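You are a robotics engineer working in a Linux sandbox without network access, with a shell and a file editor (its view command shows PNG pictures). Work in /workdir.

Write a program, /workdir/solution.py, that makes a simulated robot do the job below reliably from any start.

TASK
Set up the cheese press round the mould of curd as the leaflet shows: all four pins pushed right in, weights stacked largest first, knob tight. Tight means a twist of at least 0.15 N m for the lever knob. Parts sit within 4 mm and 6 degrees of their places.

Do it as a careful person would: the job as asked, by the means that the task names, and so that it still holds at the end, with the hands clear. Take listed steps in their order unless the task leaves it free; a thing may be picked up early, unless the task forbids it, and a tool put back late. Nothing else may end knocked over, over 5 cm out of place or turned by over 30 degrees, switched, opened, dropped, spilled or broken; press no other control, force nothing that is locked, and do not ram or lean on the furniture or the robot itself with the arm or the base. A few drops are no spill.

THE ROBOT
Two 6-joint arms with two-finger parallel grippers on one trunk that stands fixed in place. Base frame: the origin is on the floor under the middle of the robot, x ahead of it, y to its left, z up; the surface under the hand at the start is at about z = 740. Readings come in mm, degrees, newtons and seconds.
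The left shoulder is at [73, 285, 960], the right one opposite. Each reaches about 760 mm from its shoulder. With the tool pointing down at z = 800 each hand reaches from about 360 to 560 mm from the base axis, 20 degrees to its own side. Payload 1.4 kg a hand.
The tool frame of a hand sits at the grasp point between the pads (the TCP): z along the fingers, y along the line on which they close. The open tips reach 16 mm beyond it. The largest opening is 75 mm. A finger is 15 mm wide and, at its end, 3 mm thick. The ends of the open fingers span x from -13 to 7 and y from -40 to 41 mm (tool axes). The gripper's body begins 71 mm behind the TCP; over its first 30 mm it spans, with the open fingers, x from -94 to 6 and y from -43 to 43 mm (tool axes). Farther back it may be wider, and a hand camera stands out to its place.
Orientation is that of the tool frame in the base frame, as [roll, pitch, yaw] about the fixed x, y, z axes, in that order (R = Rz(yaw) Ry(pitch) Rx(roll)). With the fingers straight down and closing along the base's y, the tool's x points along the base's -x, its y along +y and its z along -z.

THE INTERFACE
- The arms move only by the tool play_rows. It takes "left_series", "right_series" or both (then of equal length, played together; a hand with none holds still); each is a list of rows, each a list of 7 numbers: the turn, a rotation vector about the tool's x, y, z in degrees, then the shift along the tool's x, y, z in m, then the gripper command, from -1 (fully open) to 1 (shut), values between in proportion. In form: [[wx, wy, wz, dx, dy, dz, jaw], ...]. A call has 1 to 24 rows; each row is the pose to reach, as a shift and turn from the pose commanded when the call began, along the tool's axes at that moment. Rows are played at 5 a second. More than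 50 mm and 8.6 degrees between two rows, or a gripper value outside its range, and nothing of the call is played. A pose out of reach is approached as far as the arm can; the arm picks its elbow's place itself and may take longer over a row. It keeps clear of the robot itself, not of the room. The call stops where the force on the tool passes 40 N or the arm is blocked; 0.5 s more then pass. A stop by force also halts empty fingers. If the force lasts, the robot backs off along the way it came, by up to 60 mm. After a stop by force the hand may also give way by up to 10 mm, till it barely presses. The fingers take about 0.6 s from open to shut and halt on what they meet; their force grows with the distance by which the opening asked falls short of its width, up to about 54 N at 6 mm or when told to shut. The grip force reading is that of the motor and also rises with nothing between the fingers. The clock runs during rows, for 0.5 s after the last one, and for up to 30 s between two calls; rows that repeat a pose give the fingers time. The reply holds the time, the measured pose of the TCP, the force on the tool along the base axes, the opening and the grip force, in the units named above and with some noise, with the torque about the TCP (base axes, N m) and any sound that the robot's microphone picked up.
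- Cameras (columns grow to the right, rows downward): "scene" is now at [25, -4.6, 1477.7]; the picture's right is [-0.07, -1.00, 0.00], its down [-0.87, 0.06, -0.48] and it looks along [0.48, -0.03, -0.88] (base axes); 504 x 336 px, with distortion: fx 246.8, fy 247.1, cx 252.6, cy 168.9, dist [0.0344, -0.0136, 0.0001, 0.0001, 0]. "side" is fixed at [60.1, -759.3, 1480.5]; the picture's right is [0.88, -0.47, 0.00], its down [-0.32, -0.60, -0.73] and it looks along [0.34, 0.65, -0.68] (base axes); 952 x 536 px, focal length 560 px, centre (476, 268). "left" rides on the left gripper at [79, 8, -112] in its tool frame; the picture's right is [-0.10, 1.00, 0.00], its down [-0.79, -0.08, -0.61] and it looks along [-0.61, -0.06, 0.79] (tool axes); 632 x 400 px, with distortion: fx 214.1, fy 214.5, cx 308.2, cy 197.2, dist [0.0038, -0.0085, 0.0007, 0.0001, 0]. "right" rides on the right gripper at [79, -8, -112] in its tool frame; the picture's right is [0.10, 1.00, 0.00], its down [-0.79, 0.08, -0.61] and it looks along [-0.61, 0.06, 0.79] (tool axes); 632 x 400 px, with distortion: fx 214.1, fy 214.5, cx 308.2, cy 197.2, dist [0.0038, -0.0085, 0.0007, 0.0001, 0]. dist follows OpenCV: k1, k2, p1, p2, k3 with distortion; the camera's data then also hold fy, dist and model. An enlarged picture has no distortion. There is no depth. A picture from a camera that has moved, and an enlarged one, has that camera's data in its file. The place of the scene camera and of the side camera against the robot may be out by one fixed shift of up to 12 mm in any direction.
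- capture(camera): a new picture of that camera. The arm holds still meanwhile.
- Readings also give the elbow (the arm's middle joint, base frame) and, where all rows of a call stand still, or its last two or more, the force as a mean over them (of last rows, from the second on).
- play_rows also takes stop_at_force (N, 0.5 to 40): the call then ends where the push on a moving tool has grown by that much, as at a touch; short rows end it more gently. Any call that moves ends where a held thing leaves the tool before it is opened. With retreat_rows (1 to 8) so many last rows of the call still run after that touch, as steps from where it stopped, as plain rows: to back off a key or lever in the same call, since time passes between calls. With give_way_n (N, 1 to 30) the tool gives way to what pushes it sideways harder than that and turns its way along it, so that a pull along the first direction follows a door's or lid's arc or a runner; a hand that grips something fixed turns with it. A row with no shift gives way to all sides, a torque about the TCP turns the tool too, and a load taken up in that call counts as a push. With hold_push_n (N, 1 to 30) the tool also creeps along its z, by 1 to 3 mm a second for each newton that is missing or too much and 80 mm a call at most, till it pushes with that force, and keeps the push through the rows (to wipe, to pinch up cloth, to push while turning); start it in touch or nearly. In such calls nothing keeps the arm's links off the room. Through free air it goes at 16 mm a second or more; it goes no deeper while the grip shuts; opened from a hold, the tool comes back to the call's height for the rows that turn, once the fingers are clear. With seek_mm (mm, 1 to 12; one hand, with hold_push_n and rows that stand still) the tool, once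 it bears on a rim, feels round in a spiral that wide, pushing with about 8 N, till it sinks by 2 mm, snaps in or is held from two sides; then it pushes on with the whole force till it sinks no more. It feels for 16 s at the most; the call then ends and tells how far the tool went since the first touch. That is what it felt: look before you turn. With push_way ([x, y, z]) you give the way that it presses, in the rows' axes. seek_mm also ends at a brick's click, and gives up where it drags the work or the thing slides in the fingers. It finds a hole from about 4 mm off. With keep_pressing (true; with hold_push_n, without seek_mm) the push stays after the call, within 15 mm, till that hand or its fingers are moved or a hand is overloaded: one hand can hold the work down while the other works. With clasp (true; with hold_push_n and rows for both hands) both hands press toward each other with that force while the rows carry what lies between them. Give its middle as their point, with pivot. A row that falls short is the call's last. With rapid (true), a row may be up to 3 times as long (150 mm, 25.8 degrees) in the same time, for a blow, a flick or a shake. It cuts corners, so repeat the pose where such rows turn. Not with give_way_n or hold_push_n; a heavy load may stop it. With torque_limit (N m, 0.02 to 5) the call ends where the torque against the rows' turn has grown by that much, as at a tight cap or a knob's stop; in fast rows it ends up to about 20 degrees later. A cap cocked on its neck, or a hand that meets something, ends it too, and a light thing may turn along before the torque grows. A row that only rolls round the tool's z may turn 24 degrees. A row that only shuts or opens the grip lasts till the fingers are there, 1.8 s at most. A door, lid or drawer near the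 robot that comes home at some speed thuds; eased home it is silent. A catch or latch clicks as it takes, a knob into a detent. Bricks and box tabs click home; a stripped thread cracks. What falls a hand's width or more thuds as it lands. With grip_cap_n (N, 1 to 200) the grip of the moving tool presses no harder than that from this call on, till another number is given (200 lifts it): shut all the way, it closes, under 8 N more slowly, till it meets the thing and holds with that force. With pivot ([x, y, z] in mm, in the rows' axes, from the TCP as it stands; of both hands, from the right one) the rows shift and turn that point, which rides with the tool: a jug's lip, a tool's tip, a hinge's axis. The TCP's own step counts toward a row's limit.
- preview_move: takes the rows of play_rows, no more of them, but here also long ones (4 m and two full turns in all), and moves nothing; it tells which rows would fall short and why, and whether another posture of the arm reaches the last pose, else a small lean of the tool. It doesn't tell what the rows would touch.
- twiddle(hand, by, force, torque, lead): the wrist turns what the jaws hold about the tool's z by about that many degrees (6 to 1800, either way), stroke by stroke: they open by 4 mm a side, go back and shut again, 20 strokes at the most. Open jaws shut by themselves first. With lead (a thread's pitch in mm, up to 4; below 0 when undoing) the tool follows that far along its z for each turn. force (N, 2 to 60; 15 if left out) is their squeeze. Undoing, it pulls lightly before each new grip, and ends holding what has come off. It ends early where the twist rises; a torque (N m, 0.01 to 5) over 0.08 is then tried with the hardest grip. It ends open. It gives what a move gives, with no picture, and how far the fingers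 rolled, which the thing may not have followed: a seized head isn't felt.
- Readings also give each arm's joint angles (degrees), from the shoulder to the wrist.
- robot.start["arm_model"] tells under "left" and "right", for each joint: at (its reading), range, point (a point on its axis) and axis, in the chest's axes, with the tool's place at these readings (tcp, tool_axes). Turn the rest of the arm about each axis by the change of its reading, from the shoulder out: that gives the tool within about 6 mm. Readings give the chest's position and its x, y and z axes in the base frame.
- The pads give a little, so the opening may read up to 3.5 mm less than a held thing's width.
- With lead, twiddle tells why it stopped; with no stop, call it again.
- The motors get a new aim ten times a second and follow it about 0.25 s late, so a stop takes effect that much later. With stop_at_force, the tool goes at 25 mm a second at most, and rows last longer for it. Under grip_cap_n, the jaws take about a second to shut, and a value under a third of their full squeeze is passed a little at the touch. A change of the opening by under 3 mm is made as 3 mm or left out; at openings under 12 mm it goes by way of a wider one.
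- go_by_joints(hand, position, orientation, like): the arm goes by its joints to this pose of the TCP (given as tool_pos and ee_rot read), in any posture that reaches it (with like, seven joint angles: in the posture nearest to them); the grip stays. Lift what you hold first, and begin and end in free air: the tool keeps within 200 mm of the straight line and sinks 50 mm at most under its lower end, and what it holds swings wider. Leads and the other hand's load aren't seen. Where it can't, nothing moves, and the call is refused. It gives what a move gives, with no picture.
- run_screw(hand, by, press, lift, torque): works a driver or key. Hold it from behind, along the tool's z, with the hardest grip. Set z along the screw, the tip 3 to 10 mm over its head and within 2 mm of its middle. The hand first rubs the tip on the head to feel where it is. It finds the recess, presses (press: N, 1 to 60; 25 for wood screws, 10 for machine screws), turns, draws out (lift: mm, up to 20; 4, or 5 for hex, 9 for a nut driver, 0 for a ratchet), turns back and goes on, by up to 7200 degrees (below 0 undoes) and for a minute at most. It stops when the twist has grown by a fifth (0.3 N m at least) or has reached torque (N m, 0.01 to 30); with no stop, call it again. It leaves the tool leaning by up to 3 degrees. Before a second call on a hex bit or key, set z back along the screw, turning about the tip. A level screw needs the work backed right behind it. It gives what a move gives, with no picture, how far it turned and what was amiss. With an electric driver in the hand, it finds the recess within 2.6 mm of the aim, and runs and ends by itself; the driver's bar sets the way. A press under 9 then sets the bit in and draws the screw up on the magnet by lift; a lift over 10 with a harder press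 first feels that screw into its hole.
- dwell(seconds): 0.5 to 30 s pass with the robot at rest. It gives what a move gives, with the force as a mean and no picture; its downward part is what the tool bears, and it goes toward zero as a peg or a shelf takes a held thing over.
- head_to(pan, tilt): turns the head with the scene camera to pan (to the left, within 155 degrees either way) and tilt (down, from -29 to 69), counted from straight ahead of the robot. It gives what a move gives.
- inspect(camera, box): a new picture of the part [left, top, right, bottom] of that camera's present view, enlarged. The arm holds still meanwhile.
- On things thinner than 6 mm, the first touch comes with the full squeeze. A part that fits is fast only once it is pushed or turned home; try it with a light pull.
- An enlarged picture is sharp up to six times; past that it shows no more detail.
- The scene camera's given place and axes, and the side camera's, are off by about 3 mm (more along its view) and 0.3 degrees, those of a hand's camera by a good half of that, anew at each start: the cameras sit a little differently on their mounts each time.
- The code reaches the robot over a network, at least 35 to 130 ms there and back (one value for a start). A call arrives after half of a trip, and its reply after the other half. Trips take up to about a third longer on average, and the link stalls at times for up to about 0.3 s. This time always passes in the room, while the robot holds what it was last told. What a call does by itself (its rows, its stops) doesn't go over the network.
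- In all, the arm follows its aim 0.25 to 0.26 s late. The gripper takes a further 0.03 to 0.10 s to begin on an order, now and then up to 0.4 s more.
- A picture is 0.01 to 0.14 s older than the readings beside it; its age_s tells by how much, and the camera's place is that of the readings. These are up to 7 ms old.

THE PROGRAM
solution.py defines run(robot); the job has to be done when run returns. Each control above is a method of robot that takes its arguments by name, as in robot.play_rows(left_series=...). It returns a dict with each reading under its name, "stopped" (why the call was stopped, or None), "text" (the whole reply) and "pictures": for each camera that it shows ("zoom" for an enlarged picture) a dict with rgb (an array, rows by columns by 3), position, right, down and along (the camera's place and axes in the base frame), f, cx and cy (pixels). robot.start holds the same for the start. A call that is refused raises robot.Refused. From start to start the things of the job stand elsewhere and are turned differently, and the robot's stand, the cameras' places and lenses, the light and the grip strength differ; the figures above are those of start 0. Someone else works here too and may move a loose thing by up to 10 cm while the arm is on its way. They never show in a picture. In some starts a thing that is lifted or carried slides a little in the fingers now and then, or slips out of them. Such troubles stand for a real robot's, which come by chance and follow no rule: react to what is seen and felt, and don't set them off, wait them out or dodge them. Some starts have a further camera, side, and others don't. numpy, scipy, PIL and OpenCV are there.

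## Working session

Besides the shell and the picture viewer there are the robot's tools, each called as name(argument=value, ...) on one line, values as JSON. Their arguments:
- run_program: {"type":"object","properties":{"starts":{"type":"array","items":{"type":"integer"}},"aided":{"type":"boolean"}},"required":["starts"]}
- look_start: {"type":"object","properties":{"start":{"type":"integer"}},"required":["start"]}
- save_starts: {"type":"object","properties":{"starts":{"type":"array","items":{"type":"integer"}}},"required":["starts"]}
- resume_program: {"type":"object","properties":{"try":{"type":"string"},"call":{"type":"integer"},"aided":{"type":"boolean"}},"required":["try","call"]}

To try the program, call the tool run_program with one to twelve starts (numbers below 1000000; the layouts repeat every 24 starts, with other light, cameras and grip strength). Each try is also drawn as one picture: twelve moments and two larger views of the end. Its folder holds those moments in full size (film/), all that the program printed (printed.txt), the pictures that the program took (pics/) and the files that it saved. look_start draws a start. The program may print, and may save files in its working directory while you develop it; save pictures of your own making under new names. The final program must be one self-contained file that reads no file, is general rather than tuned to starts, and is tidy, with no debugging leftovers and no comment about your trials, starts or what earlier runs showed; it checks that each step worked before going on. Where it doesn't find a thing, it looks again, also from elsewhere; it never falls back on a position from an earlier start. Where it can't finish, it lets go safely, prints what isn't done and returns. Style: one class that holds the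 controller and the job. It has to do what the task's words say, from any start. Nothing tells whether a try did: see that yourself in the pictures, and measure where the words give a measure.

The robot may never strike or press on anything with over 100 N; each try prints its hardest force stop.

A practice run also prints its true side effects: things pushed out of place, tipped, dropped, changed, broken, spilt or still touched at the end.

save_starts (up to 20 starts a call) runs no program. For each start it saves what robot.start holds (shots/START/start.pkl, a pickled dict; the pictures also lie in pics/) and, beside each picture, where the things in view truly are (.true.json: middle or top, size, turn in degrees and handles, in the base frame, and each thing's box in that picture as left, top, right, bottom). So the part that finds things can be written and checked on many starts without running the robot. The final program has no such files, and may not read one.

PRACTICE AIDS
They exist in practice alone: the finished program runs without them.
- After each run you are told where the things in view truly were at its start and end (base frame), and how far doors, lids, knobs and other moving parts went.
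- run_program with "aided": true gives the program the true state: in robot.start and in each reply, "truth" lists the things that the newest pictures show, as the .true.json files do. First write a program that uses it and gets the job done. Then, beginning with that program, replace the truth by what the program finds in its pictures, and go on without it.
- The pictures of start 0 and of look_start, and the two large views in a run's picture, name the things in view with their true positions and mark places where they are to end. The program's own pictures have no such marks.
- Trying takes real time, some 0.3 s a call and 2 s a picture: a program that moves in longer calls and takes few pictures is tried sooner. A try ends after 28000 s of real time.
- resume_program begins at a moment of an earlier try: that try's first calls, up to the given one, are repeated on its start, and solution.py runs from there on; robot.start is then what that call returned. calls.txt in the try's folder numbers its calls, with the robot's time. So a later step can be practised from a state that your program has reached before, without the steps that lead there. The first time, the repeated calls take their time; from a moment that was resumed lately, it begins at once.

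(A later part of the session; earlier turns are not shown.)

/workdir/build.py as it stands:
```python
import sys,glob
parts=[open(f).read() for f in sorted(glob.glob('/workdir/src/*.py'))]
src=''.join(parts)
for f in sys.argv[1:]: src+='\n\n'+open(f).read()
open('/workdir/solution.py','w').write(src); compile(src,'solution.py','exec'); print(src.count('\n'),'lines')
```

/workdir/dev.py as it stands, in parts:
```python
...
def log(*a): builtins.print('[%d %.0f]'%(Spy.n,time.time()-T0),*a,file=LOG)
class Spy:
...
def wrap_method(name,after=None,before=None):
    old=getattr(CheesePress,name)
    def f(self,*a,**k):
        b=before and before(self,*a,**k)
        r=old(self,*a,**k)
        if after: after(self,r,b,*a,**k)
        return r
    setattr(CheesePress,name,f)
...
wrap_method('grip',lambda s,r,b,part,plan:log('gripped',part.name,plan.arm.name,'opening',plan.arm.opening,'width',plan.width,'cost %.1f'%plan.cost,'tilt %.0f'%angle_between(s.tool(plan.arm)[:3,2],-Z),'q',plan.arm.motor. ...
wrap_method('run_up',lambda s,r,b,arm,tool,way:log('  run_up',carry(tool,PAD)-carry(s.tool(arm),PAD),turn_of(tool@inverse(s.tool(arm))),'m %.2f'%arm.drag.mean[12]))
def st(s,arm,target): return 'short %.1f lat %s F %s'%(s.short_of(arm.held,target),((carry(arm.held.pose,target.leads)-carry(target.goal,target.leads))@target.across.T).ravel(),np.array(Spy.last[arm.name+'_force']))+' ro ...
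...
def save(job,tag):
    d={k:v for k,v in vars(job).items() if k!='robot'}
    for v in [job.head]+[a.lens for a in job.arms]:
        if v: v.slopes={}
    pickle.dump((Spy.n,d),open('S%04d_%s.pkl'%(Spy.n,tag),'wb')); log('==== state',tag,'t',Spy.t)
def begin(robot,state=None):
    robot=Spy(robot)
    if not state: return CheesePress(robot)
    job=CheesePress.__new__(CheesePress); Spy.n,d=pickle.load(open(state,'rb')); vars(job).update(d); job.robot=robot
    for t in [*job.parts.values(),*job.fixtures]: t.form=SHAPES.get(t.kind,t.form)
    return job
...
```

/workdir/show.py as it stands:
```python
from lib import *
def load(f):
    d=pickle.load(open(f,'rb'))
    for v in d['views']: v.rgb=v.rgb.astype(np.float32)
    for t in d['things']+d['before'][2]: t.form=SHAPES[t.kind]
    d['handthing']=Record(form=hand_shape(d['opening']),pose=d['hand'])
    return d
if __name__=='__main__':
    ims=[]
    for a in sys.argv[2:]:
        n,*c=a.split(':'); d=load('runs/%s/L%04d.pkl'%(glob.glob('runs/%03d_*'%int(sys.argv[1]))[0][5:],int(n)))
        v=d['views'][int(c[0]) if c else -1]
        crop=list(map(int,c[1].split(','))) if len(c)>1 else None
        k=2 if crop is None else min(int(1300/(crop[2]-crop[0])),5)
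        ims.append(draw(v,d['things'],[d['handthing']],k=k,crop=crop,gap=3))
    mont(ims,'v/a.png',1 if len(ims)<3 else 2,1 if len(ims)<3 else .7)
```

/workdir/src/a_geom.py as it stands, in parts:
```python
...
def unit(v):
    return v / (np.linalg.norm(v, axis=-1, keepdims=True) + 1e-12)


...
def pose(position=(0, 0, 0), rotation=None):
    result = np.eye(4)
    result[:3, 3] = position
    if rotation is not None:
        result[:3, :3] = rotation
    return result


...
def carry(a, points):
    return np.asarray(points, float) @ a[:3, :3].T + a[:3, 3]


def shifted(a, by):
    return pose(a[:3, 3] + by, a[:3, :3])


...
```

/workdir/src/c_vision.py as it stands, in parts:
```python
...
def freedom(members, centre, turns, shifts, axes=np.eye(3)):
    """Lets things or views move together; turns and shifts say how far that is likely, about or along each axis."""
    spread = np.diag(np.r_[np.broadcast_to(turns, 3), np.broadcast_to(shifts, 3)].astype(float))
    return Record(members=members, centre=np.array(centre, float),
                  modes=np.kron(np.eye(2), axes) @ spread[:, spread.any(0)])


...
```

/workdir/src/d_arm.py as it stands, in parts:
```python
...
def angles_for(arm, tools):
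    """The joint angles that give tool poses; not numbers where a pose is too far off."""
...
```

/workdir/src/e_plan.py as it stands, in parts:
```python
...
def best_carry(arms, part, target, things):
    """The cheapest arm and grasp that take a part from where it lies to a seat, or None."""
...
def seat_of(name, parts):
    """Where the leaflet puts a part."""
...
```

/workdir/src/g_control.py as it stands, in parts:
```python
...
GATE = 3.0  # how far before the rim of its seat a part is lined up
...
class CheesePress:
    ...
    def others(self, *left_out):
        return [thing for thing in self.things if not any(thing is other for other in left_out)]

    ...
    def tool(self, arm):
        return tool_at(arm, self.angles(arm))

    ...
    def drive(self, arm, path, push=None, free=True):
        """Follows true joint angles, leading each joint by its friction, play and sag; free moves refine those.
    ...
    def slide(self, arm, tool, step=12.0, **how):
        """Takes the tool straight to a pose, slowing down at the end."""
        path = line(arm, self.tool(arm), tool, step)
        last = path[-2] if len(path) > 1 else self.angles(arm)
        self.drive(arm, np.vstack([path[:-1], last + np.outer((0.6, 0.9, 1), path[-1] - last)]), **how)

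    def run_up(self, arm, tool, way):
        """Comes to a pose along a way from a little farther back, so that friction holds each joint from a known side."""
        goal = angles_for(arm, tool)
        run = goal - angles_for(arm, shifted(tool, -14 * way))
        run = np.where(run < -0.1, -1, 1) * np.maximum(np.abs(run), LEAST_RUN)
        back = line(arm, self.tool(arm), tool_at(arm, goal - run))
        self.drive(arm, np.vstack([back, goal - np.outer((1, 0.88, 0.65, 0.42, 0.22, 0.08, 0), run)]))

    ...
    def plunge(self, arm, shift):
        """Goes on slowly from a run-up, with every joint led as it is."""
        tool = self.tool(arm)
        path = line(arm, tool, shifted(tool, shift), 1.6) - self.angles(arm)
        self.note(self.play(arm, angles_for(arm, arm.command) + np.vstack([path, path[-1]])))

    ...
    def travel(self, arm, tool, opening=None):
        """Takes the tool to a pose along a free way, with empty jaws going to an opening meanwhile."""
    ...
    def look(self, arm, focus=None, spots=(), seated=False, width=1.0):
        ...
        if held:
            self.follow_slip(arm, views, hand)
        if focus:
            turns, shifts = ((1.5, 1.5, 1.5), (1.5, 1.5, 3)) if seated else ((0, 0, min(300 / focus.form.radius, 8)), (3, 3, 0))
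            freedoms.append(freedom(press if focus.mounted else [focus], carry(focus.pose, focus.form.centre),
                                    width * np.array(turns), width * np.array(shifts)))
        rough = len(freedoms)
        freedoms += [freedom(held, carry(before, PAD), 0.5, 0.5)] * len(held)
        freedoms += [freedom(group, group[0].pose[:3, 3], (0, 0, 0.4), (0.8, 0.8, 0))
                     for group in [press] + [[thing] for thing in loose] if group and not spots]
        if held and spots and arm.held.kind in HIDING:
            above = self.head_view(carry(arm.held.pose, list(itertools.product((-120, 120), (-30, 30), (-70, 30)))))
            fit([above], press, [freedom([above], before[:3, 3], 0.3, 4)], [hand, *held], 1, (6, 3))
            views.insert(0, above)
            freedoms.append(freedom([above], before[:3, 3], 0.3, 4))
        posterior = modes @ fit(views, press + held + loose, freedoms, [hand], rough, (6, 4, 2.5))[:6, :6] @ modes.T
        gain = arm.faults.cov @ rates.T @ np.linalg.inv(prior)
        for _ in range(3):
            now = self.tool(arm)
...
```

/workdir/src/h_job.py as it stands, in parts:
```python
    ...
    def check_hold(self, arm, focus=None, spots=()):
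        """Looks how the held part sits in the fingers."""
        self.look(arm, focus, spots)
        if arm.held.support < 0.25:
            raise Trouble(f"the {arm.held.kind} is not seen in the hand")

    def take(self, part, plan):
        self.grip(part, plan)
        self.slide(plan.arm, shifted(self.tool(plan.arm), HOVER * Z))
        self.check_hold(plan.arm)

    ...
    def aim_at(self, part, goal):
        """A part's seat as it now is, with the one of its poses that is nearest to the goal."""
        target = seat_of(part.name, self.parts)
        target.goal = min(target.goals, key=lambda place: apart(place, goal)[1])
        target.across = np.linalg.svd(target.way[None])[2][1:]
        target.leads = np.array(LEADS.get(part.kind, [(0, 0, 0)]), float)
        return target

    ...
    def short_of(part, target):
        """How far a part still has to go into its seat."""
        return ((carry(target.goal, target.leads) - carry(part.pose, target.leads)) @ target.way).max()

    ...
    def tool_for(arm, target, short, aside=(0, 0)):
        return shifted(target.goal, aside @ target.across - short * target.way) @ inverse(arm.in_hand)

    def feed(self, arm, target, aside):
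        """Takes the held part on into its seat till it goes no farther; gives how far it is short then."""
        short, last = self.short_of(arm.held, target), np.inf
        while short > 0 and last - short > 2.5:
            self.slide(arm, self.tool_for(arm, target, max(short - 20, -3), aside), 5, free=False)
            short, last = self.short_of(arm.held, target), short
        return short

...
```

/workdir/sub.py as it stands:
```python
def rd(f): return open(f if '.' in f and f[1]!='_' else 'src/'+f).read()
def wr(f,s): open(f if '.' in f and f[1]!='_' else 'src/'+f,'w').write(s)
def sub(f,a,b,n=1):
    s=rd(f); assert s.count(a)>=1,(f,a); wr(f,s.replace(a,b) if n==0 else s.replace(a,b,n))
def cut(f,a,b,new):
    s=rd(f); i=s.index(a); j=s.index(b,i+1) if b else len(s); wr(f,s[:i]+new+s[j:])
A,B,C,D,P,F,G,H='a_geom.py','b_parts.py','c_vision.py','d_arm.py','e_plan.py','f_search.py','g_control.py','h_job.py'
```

```bash
cd /workdir; cat runs/023_start0/log.txt | cut -c1-260; sed -n 72,90p runs/022_start0/calls.txt | cut -c1-100; head -3 runs/022_start0/calls.txt | cut -c1-200
```

```text
[85 218] travel left [328. -76. 819.] miss [  8.1 -12.9  53.5] m 0.00
[86 220] look l hand [ 1.   3.8 -2.8] [ 0.7 -0.6  0.1] focus [0.4 0.4 0. ] [0.  0.  0.3] fram:244/0.62 leve:272/0.72 bar:404/0.82 pan:125/0.33
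[87 224]   run_up [ 0.8 -3.2  7. ] [-0.4 -0.2 -0.1] m 0.00
[88 227] look l hand [ 0.6  0.1 -0.1] [ 0.1 -0.2 -0.1] focus [-0.8 -1.1  0. ] [0. 0. 0.] fram:292/0.58 leve:303/0.76 bar:351/0.80 pan:145/0.33
[89 230]   run_up [-1.7  1.6  2.8] [ 0.3  0.  -0.1] m 0.00
[90 233]   run_up [-1.5  0.5  1.9] [-0.1  0.3 -0.1] m 0.00
[91 236]   run_up [-0.2 -0.   1.5] [-0.1 -0.1 -0. ] m 0.00
[92 239] gripped bar left opening 49.7 width 50 cost 3.6 tilt 40 q [-49.  40.  95.  11. -27.  32.]
[94 246] look l hand [ 1.9  0.4 -0.2] [ 0.  -0.2  0.1] held [-1.5 -1.2 -1.4] [0.1 0.  0. ] fram:351/0.67 leve:331/0.77 bar:376/0.73 pan:142/0.30
[95 257] travel left [ 460.   20. 1007.] miss [ 18.6  -5.9 -13.3] m 0.08
[96 258] look l hand [-0.9  0.7 -0.5] [0.1 0.1 0. ] held [-0.   0.   0.3] [ 0.  -0.1  0.1] leve:136/0.77 bar:376/0.74
[97 266]   run_up [ 7.3 -3.8 -0.7] [-0.3 -0.4  0.3] m 0.10
[101 272] look l hand [-1.4 -0.8  3. ] [-0.  -0.5  0.1] held [-0.   0.3 -0.3] [-0.1 -0.1  0. ] fram:694/0.61 bar:1620/0.72 pan:172/0.52 moul:255/0.84 foll:164/0.32
[101 272] short 95.1 lat [3.2 8.4 3.2 8. ] F [ 8.4 -3.8  3. ] rot [ 0.1 -0.2 -0.1] [([471.0, -17.0, 850.0], -89.0), ([461.0, 16.0, 977.0], -89.0)] [[ 0.  1.  0.]
 [-1.  0.  0.]]
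[102 281]   run_up [ 0.7 -1.  -0.1] [-0.1  0.1 -0.1] m 0.11
[106 288] look l hand [0.4 0.5 0.3] [-0.  -0.   0.1] held [ 1.  -0.6  1.1] [0.1 0.1 0. ] fram:727/0.61 bar:1635/0.64 pan:153/0.53 moul:250/0.85 foll:168/0.41
[106 288] short 90.3 lat [1.6 0.7 1.6 0.9] F [ 9.5 -4.6  2.5] rot [ 0.2 -0.   0.1] [([471.0, -17.0, 850.0], -89.0), ([468.0, 14.0, 972.0], -89.0)] [[ 0.  1.  0.]
 [-1.  0.  0.]]
[107 296]   run_up [0.6 0.1 1.8] [0.2 0.1 0. ] m 0.10
[111 302] look l hand [-0.5 -0.4  0.7] [ 0.  -0.1 -0.1] held [-1.   0.6 -1.4] [-0.2 -0.1  0.1] fram:729/0.60 bar:1613/0.67 pan:149/0.52 moul:245/0.85 foll:164/0.34
[111 302] short 92.0 lat [-0.5  0.5 -0.5  0.4] F [ 9.8 -4.1  3.1] rot [-0.2 -0.3 -0. ] [([471.0, -17.0, 850.0], -89.0), ([469.0, 12.0, 973.0], -89.0)] [[ 0.  1.  0.]
 [-1.  0.  0.]]
[111 302] ==== state gate t 200.7
72 157.2 s play_rows
73 157.2 s capture
74 157.3 s inspect
75 160.7 s play_rows
76 163.3 s play_rows
77 165.8 s play_rows
78 168.0 s play_rows
79 170.2 s play_rows
80 171.7 s play_rows
81 173.0 s play_rows
82 174.8 s play_rows
83 177.0 s play_rows
84 177.0 s capture
85 182.4 s play_rows
86 182.4 s capture
87 185.9 s play_rows
88 185.9 s capture
89 188.9 s play_rows
90 190.7 s play_rows
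1 6.4 s play_rows
2 8.3 s play_rows
3 13.0 s play_rows
```

```bash
cd /workdir && OMP_NUM_THREADS=1 python show.py 23 111:0 111:3 106:0 106:3
```

```text
(no output)
```

View /workdir/v/a.png

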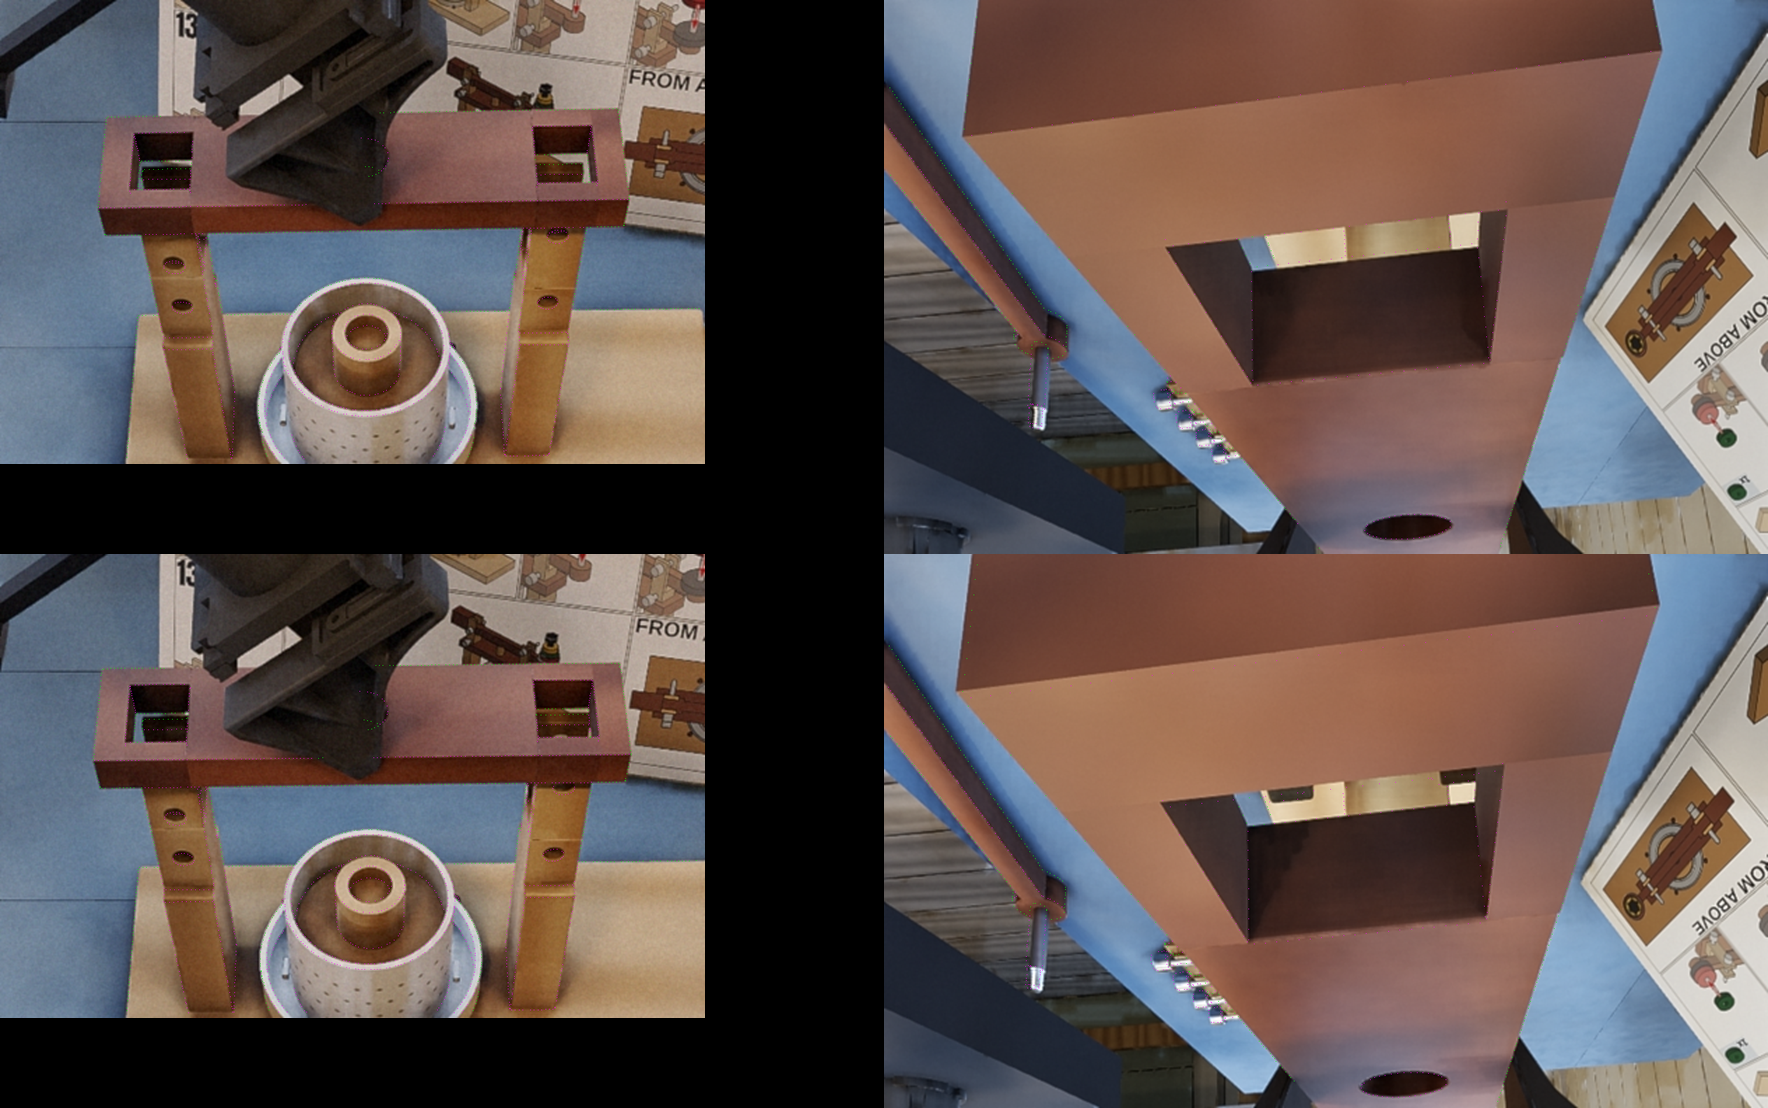

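```bash
cd /workdir && python - <<'E'
from sub import *
sub(G,'''        freedoms += [freedom(group, group[0].pose[:3, 3], (0, 0, 0.4), (0.8, 0.8, 0))
                     for group in [press] + [[thing] for thing in loose] if group and not spots]
''','''        freedoms += [freedom([thing], thing.pose[:3, 3], (0, 0, 0.4), (0.8, 0.8, 0)) for thing in loose]
        freedoms += [freedom([part], part.pose[:3, 3], 0, (0.6, 0.6, 0)) for part in press[1:]]
        if press and not spots:
            freedoms.append(freedom(press, press[0].pose[:3, 3], (0, 0, 0.4), (0.8, 0.8, 0)))
''')
sub(H,'''    def feed(self''','''    def rub(self, arm, target, short, middle, size, force, phase=0.0, drag=0.4):
        """Presses the held part lightly on the rim and rubs it round in a spiral, so that it drops in where it fits."""
        out = np.sqrt(np.linspace(0, 1, 22))
        angle = 5 * np.pi * out + phase
        offsets = middle + size * out[:, None] * np.c_[np.cos(angle), np.sin(angle)]
        tools = np.array([self.tool_for(arm, target, short, aside) for aside in offsets])
        forces = force * (target.way + drag * unit(np.gradient(offsets, axis=0)) @ target.across)
        self.drive(arm, angles_for(arm, tools), (forces, carry(arm.in_hand, target.leads).mean(0)), free=False)

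    def feed(self''')
sub('dev.py',"wrap_method('run_up',lambda s,r,b,arm,tool,way:log(","QUIET=[0]\nwrap_method('run_up',lambda s,r,b,arm,tool,way:QUIET[0] or log(")
E
cat > d5.py <<'E'
def run(robot):
    job=begin(robot,'/workdir/runs/014_start0/S0008_pan.pkl'); QUIET[0]=1
    try:
        part,target=job.parts['bar'],seat_of('bar',job.parts)
        for k in range(3):
            try: plan=best_carry(job.arms,part,target,job.others(part)); arm=plan.arm; job.take(part,plan); break
            except Trouble as t: log(t)
        target=job.aim_at(part,plan.goal)
        job.travel(arm,job.tool_for(arm,target,target.depth+25)); job.check_hold(arm)
        def look():
            job.run_up(arm,job.tool_for(arm,target,target.depth+GATE+2),target.way)
            reach=25*np.vstack([np.eye(3),-np.eye(3)])
            job.check_hold(arm,spots=[lead+reach for lead in carry(part.pose,target.leads)])
            log(st(job,arm,target),[(t['centre'],t['yaw']) for t in Spy.truth if t['name'] in('guide bar','press frame')])
        look(); target=job.aim_at(part,plan.goal); look(); target=job.aim_at(part,plan.goal)
        save(job,'gate')
        for k,(force,size) in enumerate([(2,2.5)]*5+[(4,2.5)]*5):
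            b=1.5*np.array([np.cos(k*2.513),np.sin(k*2.513)])
            job.run_up(arm,job.tool_for(arm,target,target.depth+GATE,b),target.way)
            log('TRIAL',force,size,b)
            job.plunge(arm,target.way*(job.short_of(part,target)-target.depth+2))
            touch=job.short_of(part,target)
            for j in range(2):
                job.rub(arm,target,target.depth-1,b,size,force,j*3.14); log('   rubbed',st(job,arm,target))
                if job.short_of(part,target)<target.depth-4: break
            job.slide(arm,shifted(job.tool(arm),Z*(target.depth+5-job.short_of(part,target))),6,free=False)
        look()
    except Exception: log(traceback.format_exc())
E
python build.py dev.py d5.py
```

```text
1768 lines
```

resume_program(try="014_start0", call=8, aided=true)

```text
start 0: the program ran to its end; ended at 186 s after 71 calls; force stops 0; side effects: cheese guide is still touched; picture: runs/024_start0/film.png
truly, at the start (base frame, mm): press frame middle [471.0, -17.0, 850.0], turned -89.0 degrees; whey pan middle [515.0, 291.0, 750.0], turned -121.0 degrees; cheese mould middle [308.0, 165.0, 775.0], turned 63.0 degrees; follower disc middle [348.0, 341.0, 761.0], turned 83.0 degrees; guide bar middle [337.0, -82.0, 749.0], turned -93.0 degrees; plunger rod middle [274.0, 372.0, 777.0], turned -44.0 degrees; press lever middle [236.0, -82.0, 781.0], turned -100.0 degrees; steel pin middle [281.0, -327.0, 749.0], turned -88.0 degrees; steel pin middle [283.0, -369.0, 749.0], turned -88.0 degrees; steel pin middle [285.0, -410.0, 749.0], turned -88.0 degrees; steel pin middle [286.0, -452.0, 749.0], turned -88.0 degrees; black weight middle [399.0, -308.0, 746.0], turned -76.0 degrees; red weight middle [552.0,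 -390.0, 746.0], turned -73.0 degrees; green weight middle [561.0, -304.0, 746.0], turned -122.0 degrees; yellow weight middle [394.0, -385.0, 746.0], turned -98.0 degrees; lever knob middle [381.0, -446.0, 754.0], turned -92.0 degrees
truly, at the end (base frame, mm): press frame middle [471.0, -17.0, 850.0], turned -89.0 degrees; whey pan middle [515.0, 291.0, 750.0], turned -121.0 degrees; cheese mould middle [308.0, 165.0, 775.0], turned 63.0 degrees; follower disc middle [348.0, 341.0, 761.0], turned 83.0 degrees; guide bar middle [471.0, 11.0, 976.0], turned -89.0 degrees; plunger rod middle [274.0, 372.0, 777.0], turned -44.0 degrees; press lever middle [236.0, -82.0, 781.0], turned -100.0 degrees; steel pin middle [281.0, -327.0, 749.0], turned -88.0 degrees; steel pin middle [283.0, -369.0, 749.0], turned -88.0 degrees; steel pin middle [285.0, -410.0, 749.0], turned -88.0 degrees; steel pin middle [286.0, -452.0, 749.0], turned -88.0 degrees; black weight middle [399.0, -308.0, 746.0], turned -76.0 degrees; red weight middle [552.0, -390.0, 746.0], turned -73.0 degrees; green weight middle [561.0, -304.0, 746.0], turned -122.0 degrees; yellow weight middle [394.0, -385.0, 746.0], turned -98.0 degrees; lever knob middle [381.0, -446.0, 754.0], turned -92.0 degrees
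```

```bash
cd /workdir; cat runs/024_start0/log.txt | grep -v "gate short" | cut -c1-200
```

```text
[10 15] travel left [329. -76. 819.] miss [ 1.1 -0.3  0.6] m 0.00
[11 18] look l hand [ 2.3  9.4 -9.7] [ 2.6 -1.  -3.8] focus [0.1 0.6 0. ] [0.  0.  0.1] fram:416/0.69 leve:313/0.76 bar:285/0.85
[13 25] look l hand [-0.2  1.3 -1.1] [ 0.2  0.1 -0.1] focus [-0.4 -0.4  0. ] [0.  0.  0.1] fram:361/0.65 leve:302/0.79 bar:349/0.79
[15 31] gripped bar left opening 49.0 width 50 cost 3.8 tilt 40 q [-49.  39.  96.  11. -27.  32.]
[17 38] look l hand [ 1.1 -0.7  1.4] [-0.2 -0.2 -0.1] held [ 1.  -1.4  0. ] [ 0.2  0.4 -0.1] fram:456/0.74 leve:311/0.77 bar:371/0.77
[18 48] travel left [ 463.   17. 1010.] miss [ 0.4 -1.2 -1.5] m 0.11
[19 50] look l hand [-3.8 -0.2  4. ] [-0.5  0.   0. ] held [0.  0.3 0.1] [-0.3 -0.1 -0. ] leve:159/0.81 bar:371/0.71
[24 61] look l hand [-1.3 -1.8  0.6] [-0.  -0.5 -0.1] held [-0.2  0.   0. ] [-0.  -0.1  0.1] fram:796/0.75 bar:1635/0.69
[24 61] short 91.3 lat [-3.4  0.2 -3.4 -0.1] F [ 6.8 -3.6  1.7] rot [-0.3 -0.5 -0.1] [([471.0, -17.0, 850.0], -89.0), ([470.0, 9.0, 974.0], -89.0)]
[29 73] look l hand [-0.2 -0.   0.6] [-0.  -0.1  0.1] held [0.2 0.1 0.1] [ 0.1  0.  -0.1] fram:807/0.73 bar:1641/0.68
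[29 73] short 91.9 lat [ 0.1 -1.   0.1 -0.8] F [ 7.6 -4.1  1.7] rot [ 0.  -0.2  0.1] [([471.0, -17.0, 850.0], -89.0), ([471.0, 13.0, 975.0], -89.0)]
[29 73] ==== state gate t 46.6
[30 79] TRIAL 2 2.5 [1.5 0. ]
[31 83]    plunged depth 86.0 short 86.6 lat [ 1.7 -0.9  1.7 -0.7] F [ 9.2 -4.2  3.3] rot [-0.2 -0.3  0.1]
[32 94]    rubbed short 79.4 lat [ 1.1 -0.1  1.1  0.4] F [-10.9   5.1  -5.2] rot [1.  0.3 0.2]
[34 103] TRIAL 2 2.5 [-1.2  0.9]
[35 106]    plunged depth 86.0 short 86.0 lat [-1.1  1.  -1.1  0.4] F [ 9.8 -5.   3.1] rot [ 0.1 -0.2 -0.2]
[36 118]    rubbed short 85.8 lat [-2.1 -0.1 -2.1  0.2] F [-10.2   6.6  -3.3] rot [-0.1 -0.2  0.1]
[37 130]    rubbed short 80.4 lat [1.8 1.4 1.8 1.2] F [ 9.2 -3.8  1.2] rot [-0.   0.4 -0.1]
[39 139] TRIAL 2 2.5 [ 0.5 -1.4]
[40 141]    plunged depth 86.0 short 85.5 lat [ 0.4 -2.7  0.4 -2.7] F [ 9.4 -5.3  3.3] rot [-0.2 -0.1 -0. ]
[41 153]    rubbed short 79.7 lat [ 0.7 -0.1  0.7  0.4] F [-8.6  4.9 -3.9] rot [0.9 0.6 0.2]
[43 161] TRIAL 2 2.5 [0.5 1.4]
[44 164]    plunged depth 86.0 short 85.3 lat [ 0.3 -0.1  0.3 -0. ] F [ 8.3 -4.9  1.3] rot [-0.1 -0.3  0. ]
[45 176]    rubbed short 79.5 lat [ 1.4 -0.1  1.3  0.8] F [-9.5  5.1 -4.5] rot [0.9 0.  0.3]
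[47 184] TRIAL 2 2.5 [-1.2 -0.9]
[48 188]    plunged depth 86.0 short 85.4 lat [ 0.  -2.   0.  -1.5] F [ 9.6 -3.7  2.6] rot [ 0.1 -0.4  0.1]
[49 199]    rubbed short 85.1 lat [-4.1 -0.5 -4.1 -0.9] F [-10.2   5.   -3.4] rot [ 0.1 -0.1 -0.1]
[50 211]    rubbed short 84.0 lat [0.1 0.2 0.1 0.3] F [ 9.5 -5.1  3.9] rot [0.1 0.5 0. ]
[52 219] TRIAL 4 2.5 [ 1.5 -0. ]
[53 222]    plunged depth 86.0 short 83.3 lat [1.4 0.2 1.4 0.2] F [10.4 -4.7  3.1] rot [ 0.1 -0.2 -0. ]
[54 232]    rubbed short 73.6 lat [ 2.9 -0.6  2.9 -0. ] F [-10.3   5.2  -4.3] rot [1.6 0.6 0.2]
[56 241] TRIAL 4 2.5 [-1.2  0.9]
[57 244]    plunged depth 86.0 short 84.8 lat [-0.4  0.  -0.4  0.7] F [ 9.5 -4.8  3.9] rot [ 0.1 -0.   0.2]
[58 256]    rubbed short 83.9 lat [-3.5 -0.1 -3.5 -0.3] F [-10.4   4.   -1.7] rot [ 0.1 -0.4 -0.1]
[59 268]    rubbed short 83.4 lat [1.9 3.1 1.9 2.3] F [ 9.3 -5.1  4.7] rot [ 0.1  0.5 -0.3]
[61 277] TRIAL 4 2.5 [ 0.5 -1.4]
[62 280]    plunged depth 86.0 short 85.2 lat [ 1.3 -2.1  1.3 -2.4] F [10.1 -4.8  2.8] rot [ 0.2 -0.2 -0.1]
[63 292]    rubbed short 72.5 lat [ 2.5 -0.5  2.4 -0.3] F [-10.9   5.1  -4.7] rot [1.7 0.9 0.1]
[65 301] TRIAL 4 2.5 [0.5 1.4]
[66 304]    plunged depth 86.0 short 85.0 lat [0.2 0.5 0.2 0.5] F [ 9.2 -4.   2.2] rot [-0.4 -0.3 -0. ]
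[67 316]    rubbed short 83.8 lat [-3.2 -0.8 -3.2 -0.6] F [-5.   2.9  0.8] rot [ 0.1 -0.4  0. ]
[68 329]    rubbed short 83.3 lat [3.6 5.8 3.7 4.6] F [ 8.6 -4.7  4.7] rot [ 0.2  0.7 -0.4]
[70 337] TRIAL 4 2.5 [-1.2 -0.9]
[71 343]    plunged depth 86.0 short 85.0 lat [-1.  -1.1 -1.  -1.6] F [ 9.5 -5.   3.6] rot [ 0.2 -0.3 -0.2]
[72 355]    rubbed short 83.7 lat [-4.1 -1.5 -4.1 -1.2] F [-11.3   4.9  -2.2] rot [ 0.1 -0.   0.1]
[73 367]    rubbed short 82.9 lat [0.8 2.3 0.8 1.6] F [ 9.4 -4.9  6.3] rot [ 0.   0.4 -0.3]
[79 381] look l hand [-0.6 -1.7  2.4] [-0.1 -0.3 -0.1] held [ 0.4  0.5 -0.3] [-0.2  0.6  0.2] fram:803/0.73 bar:1645/0.63
[79 381] short 94.0 lat [-1.9 -0.6 -1.9 -0.7] F [ 8.1 -4.3  3.6] rot [ 0.1 -0.3 -0. ] [([471.0, -17.0, 850.0], -89.0), ([471.0, 11.0, 976.0], -89.0)]
```

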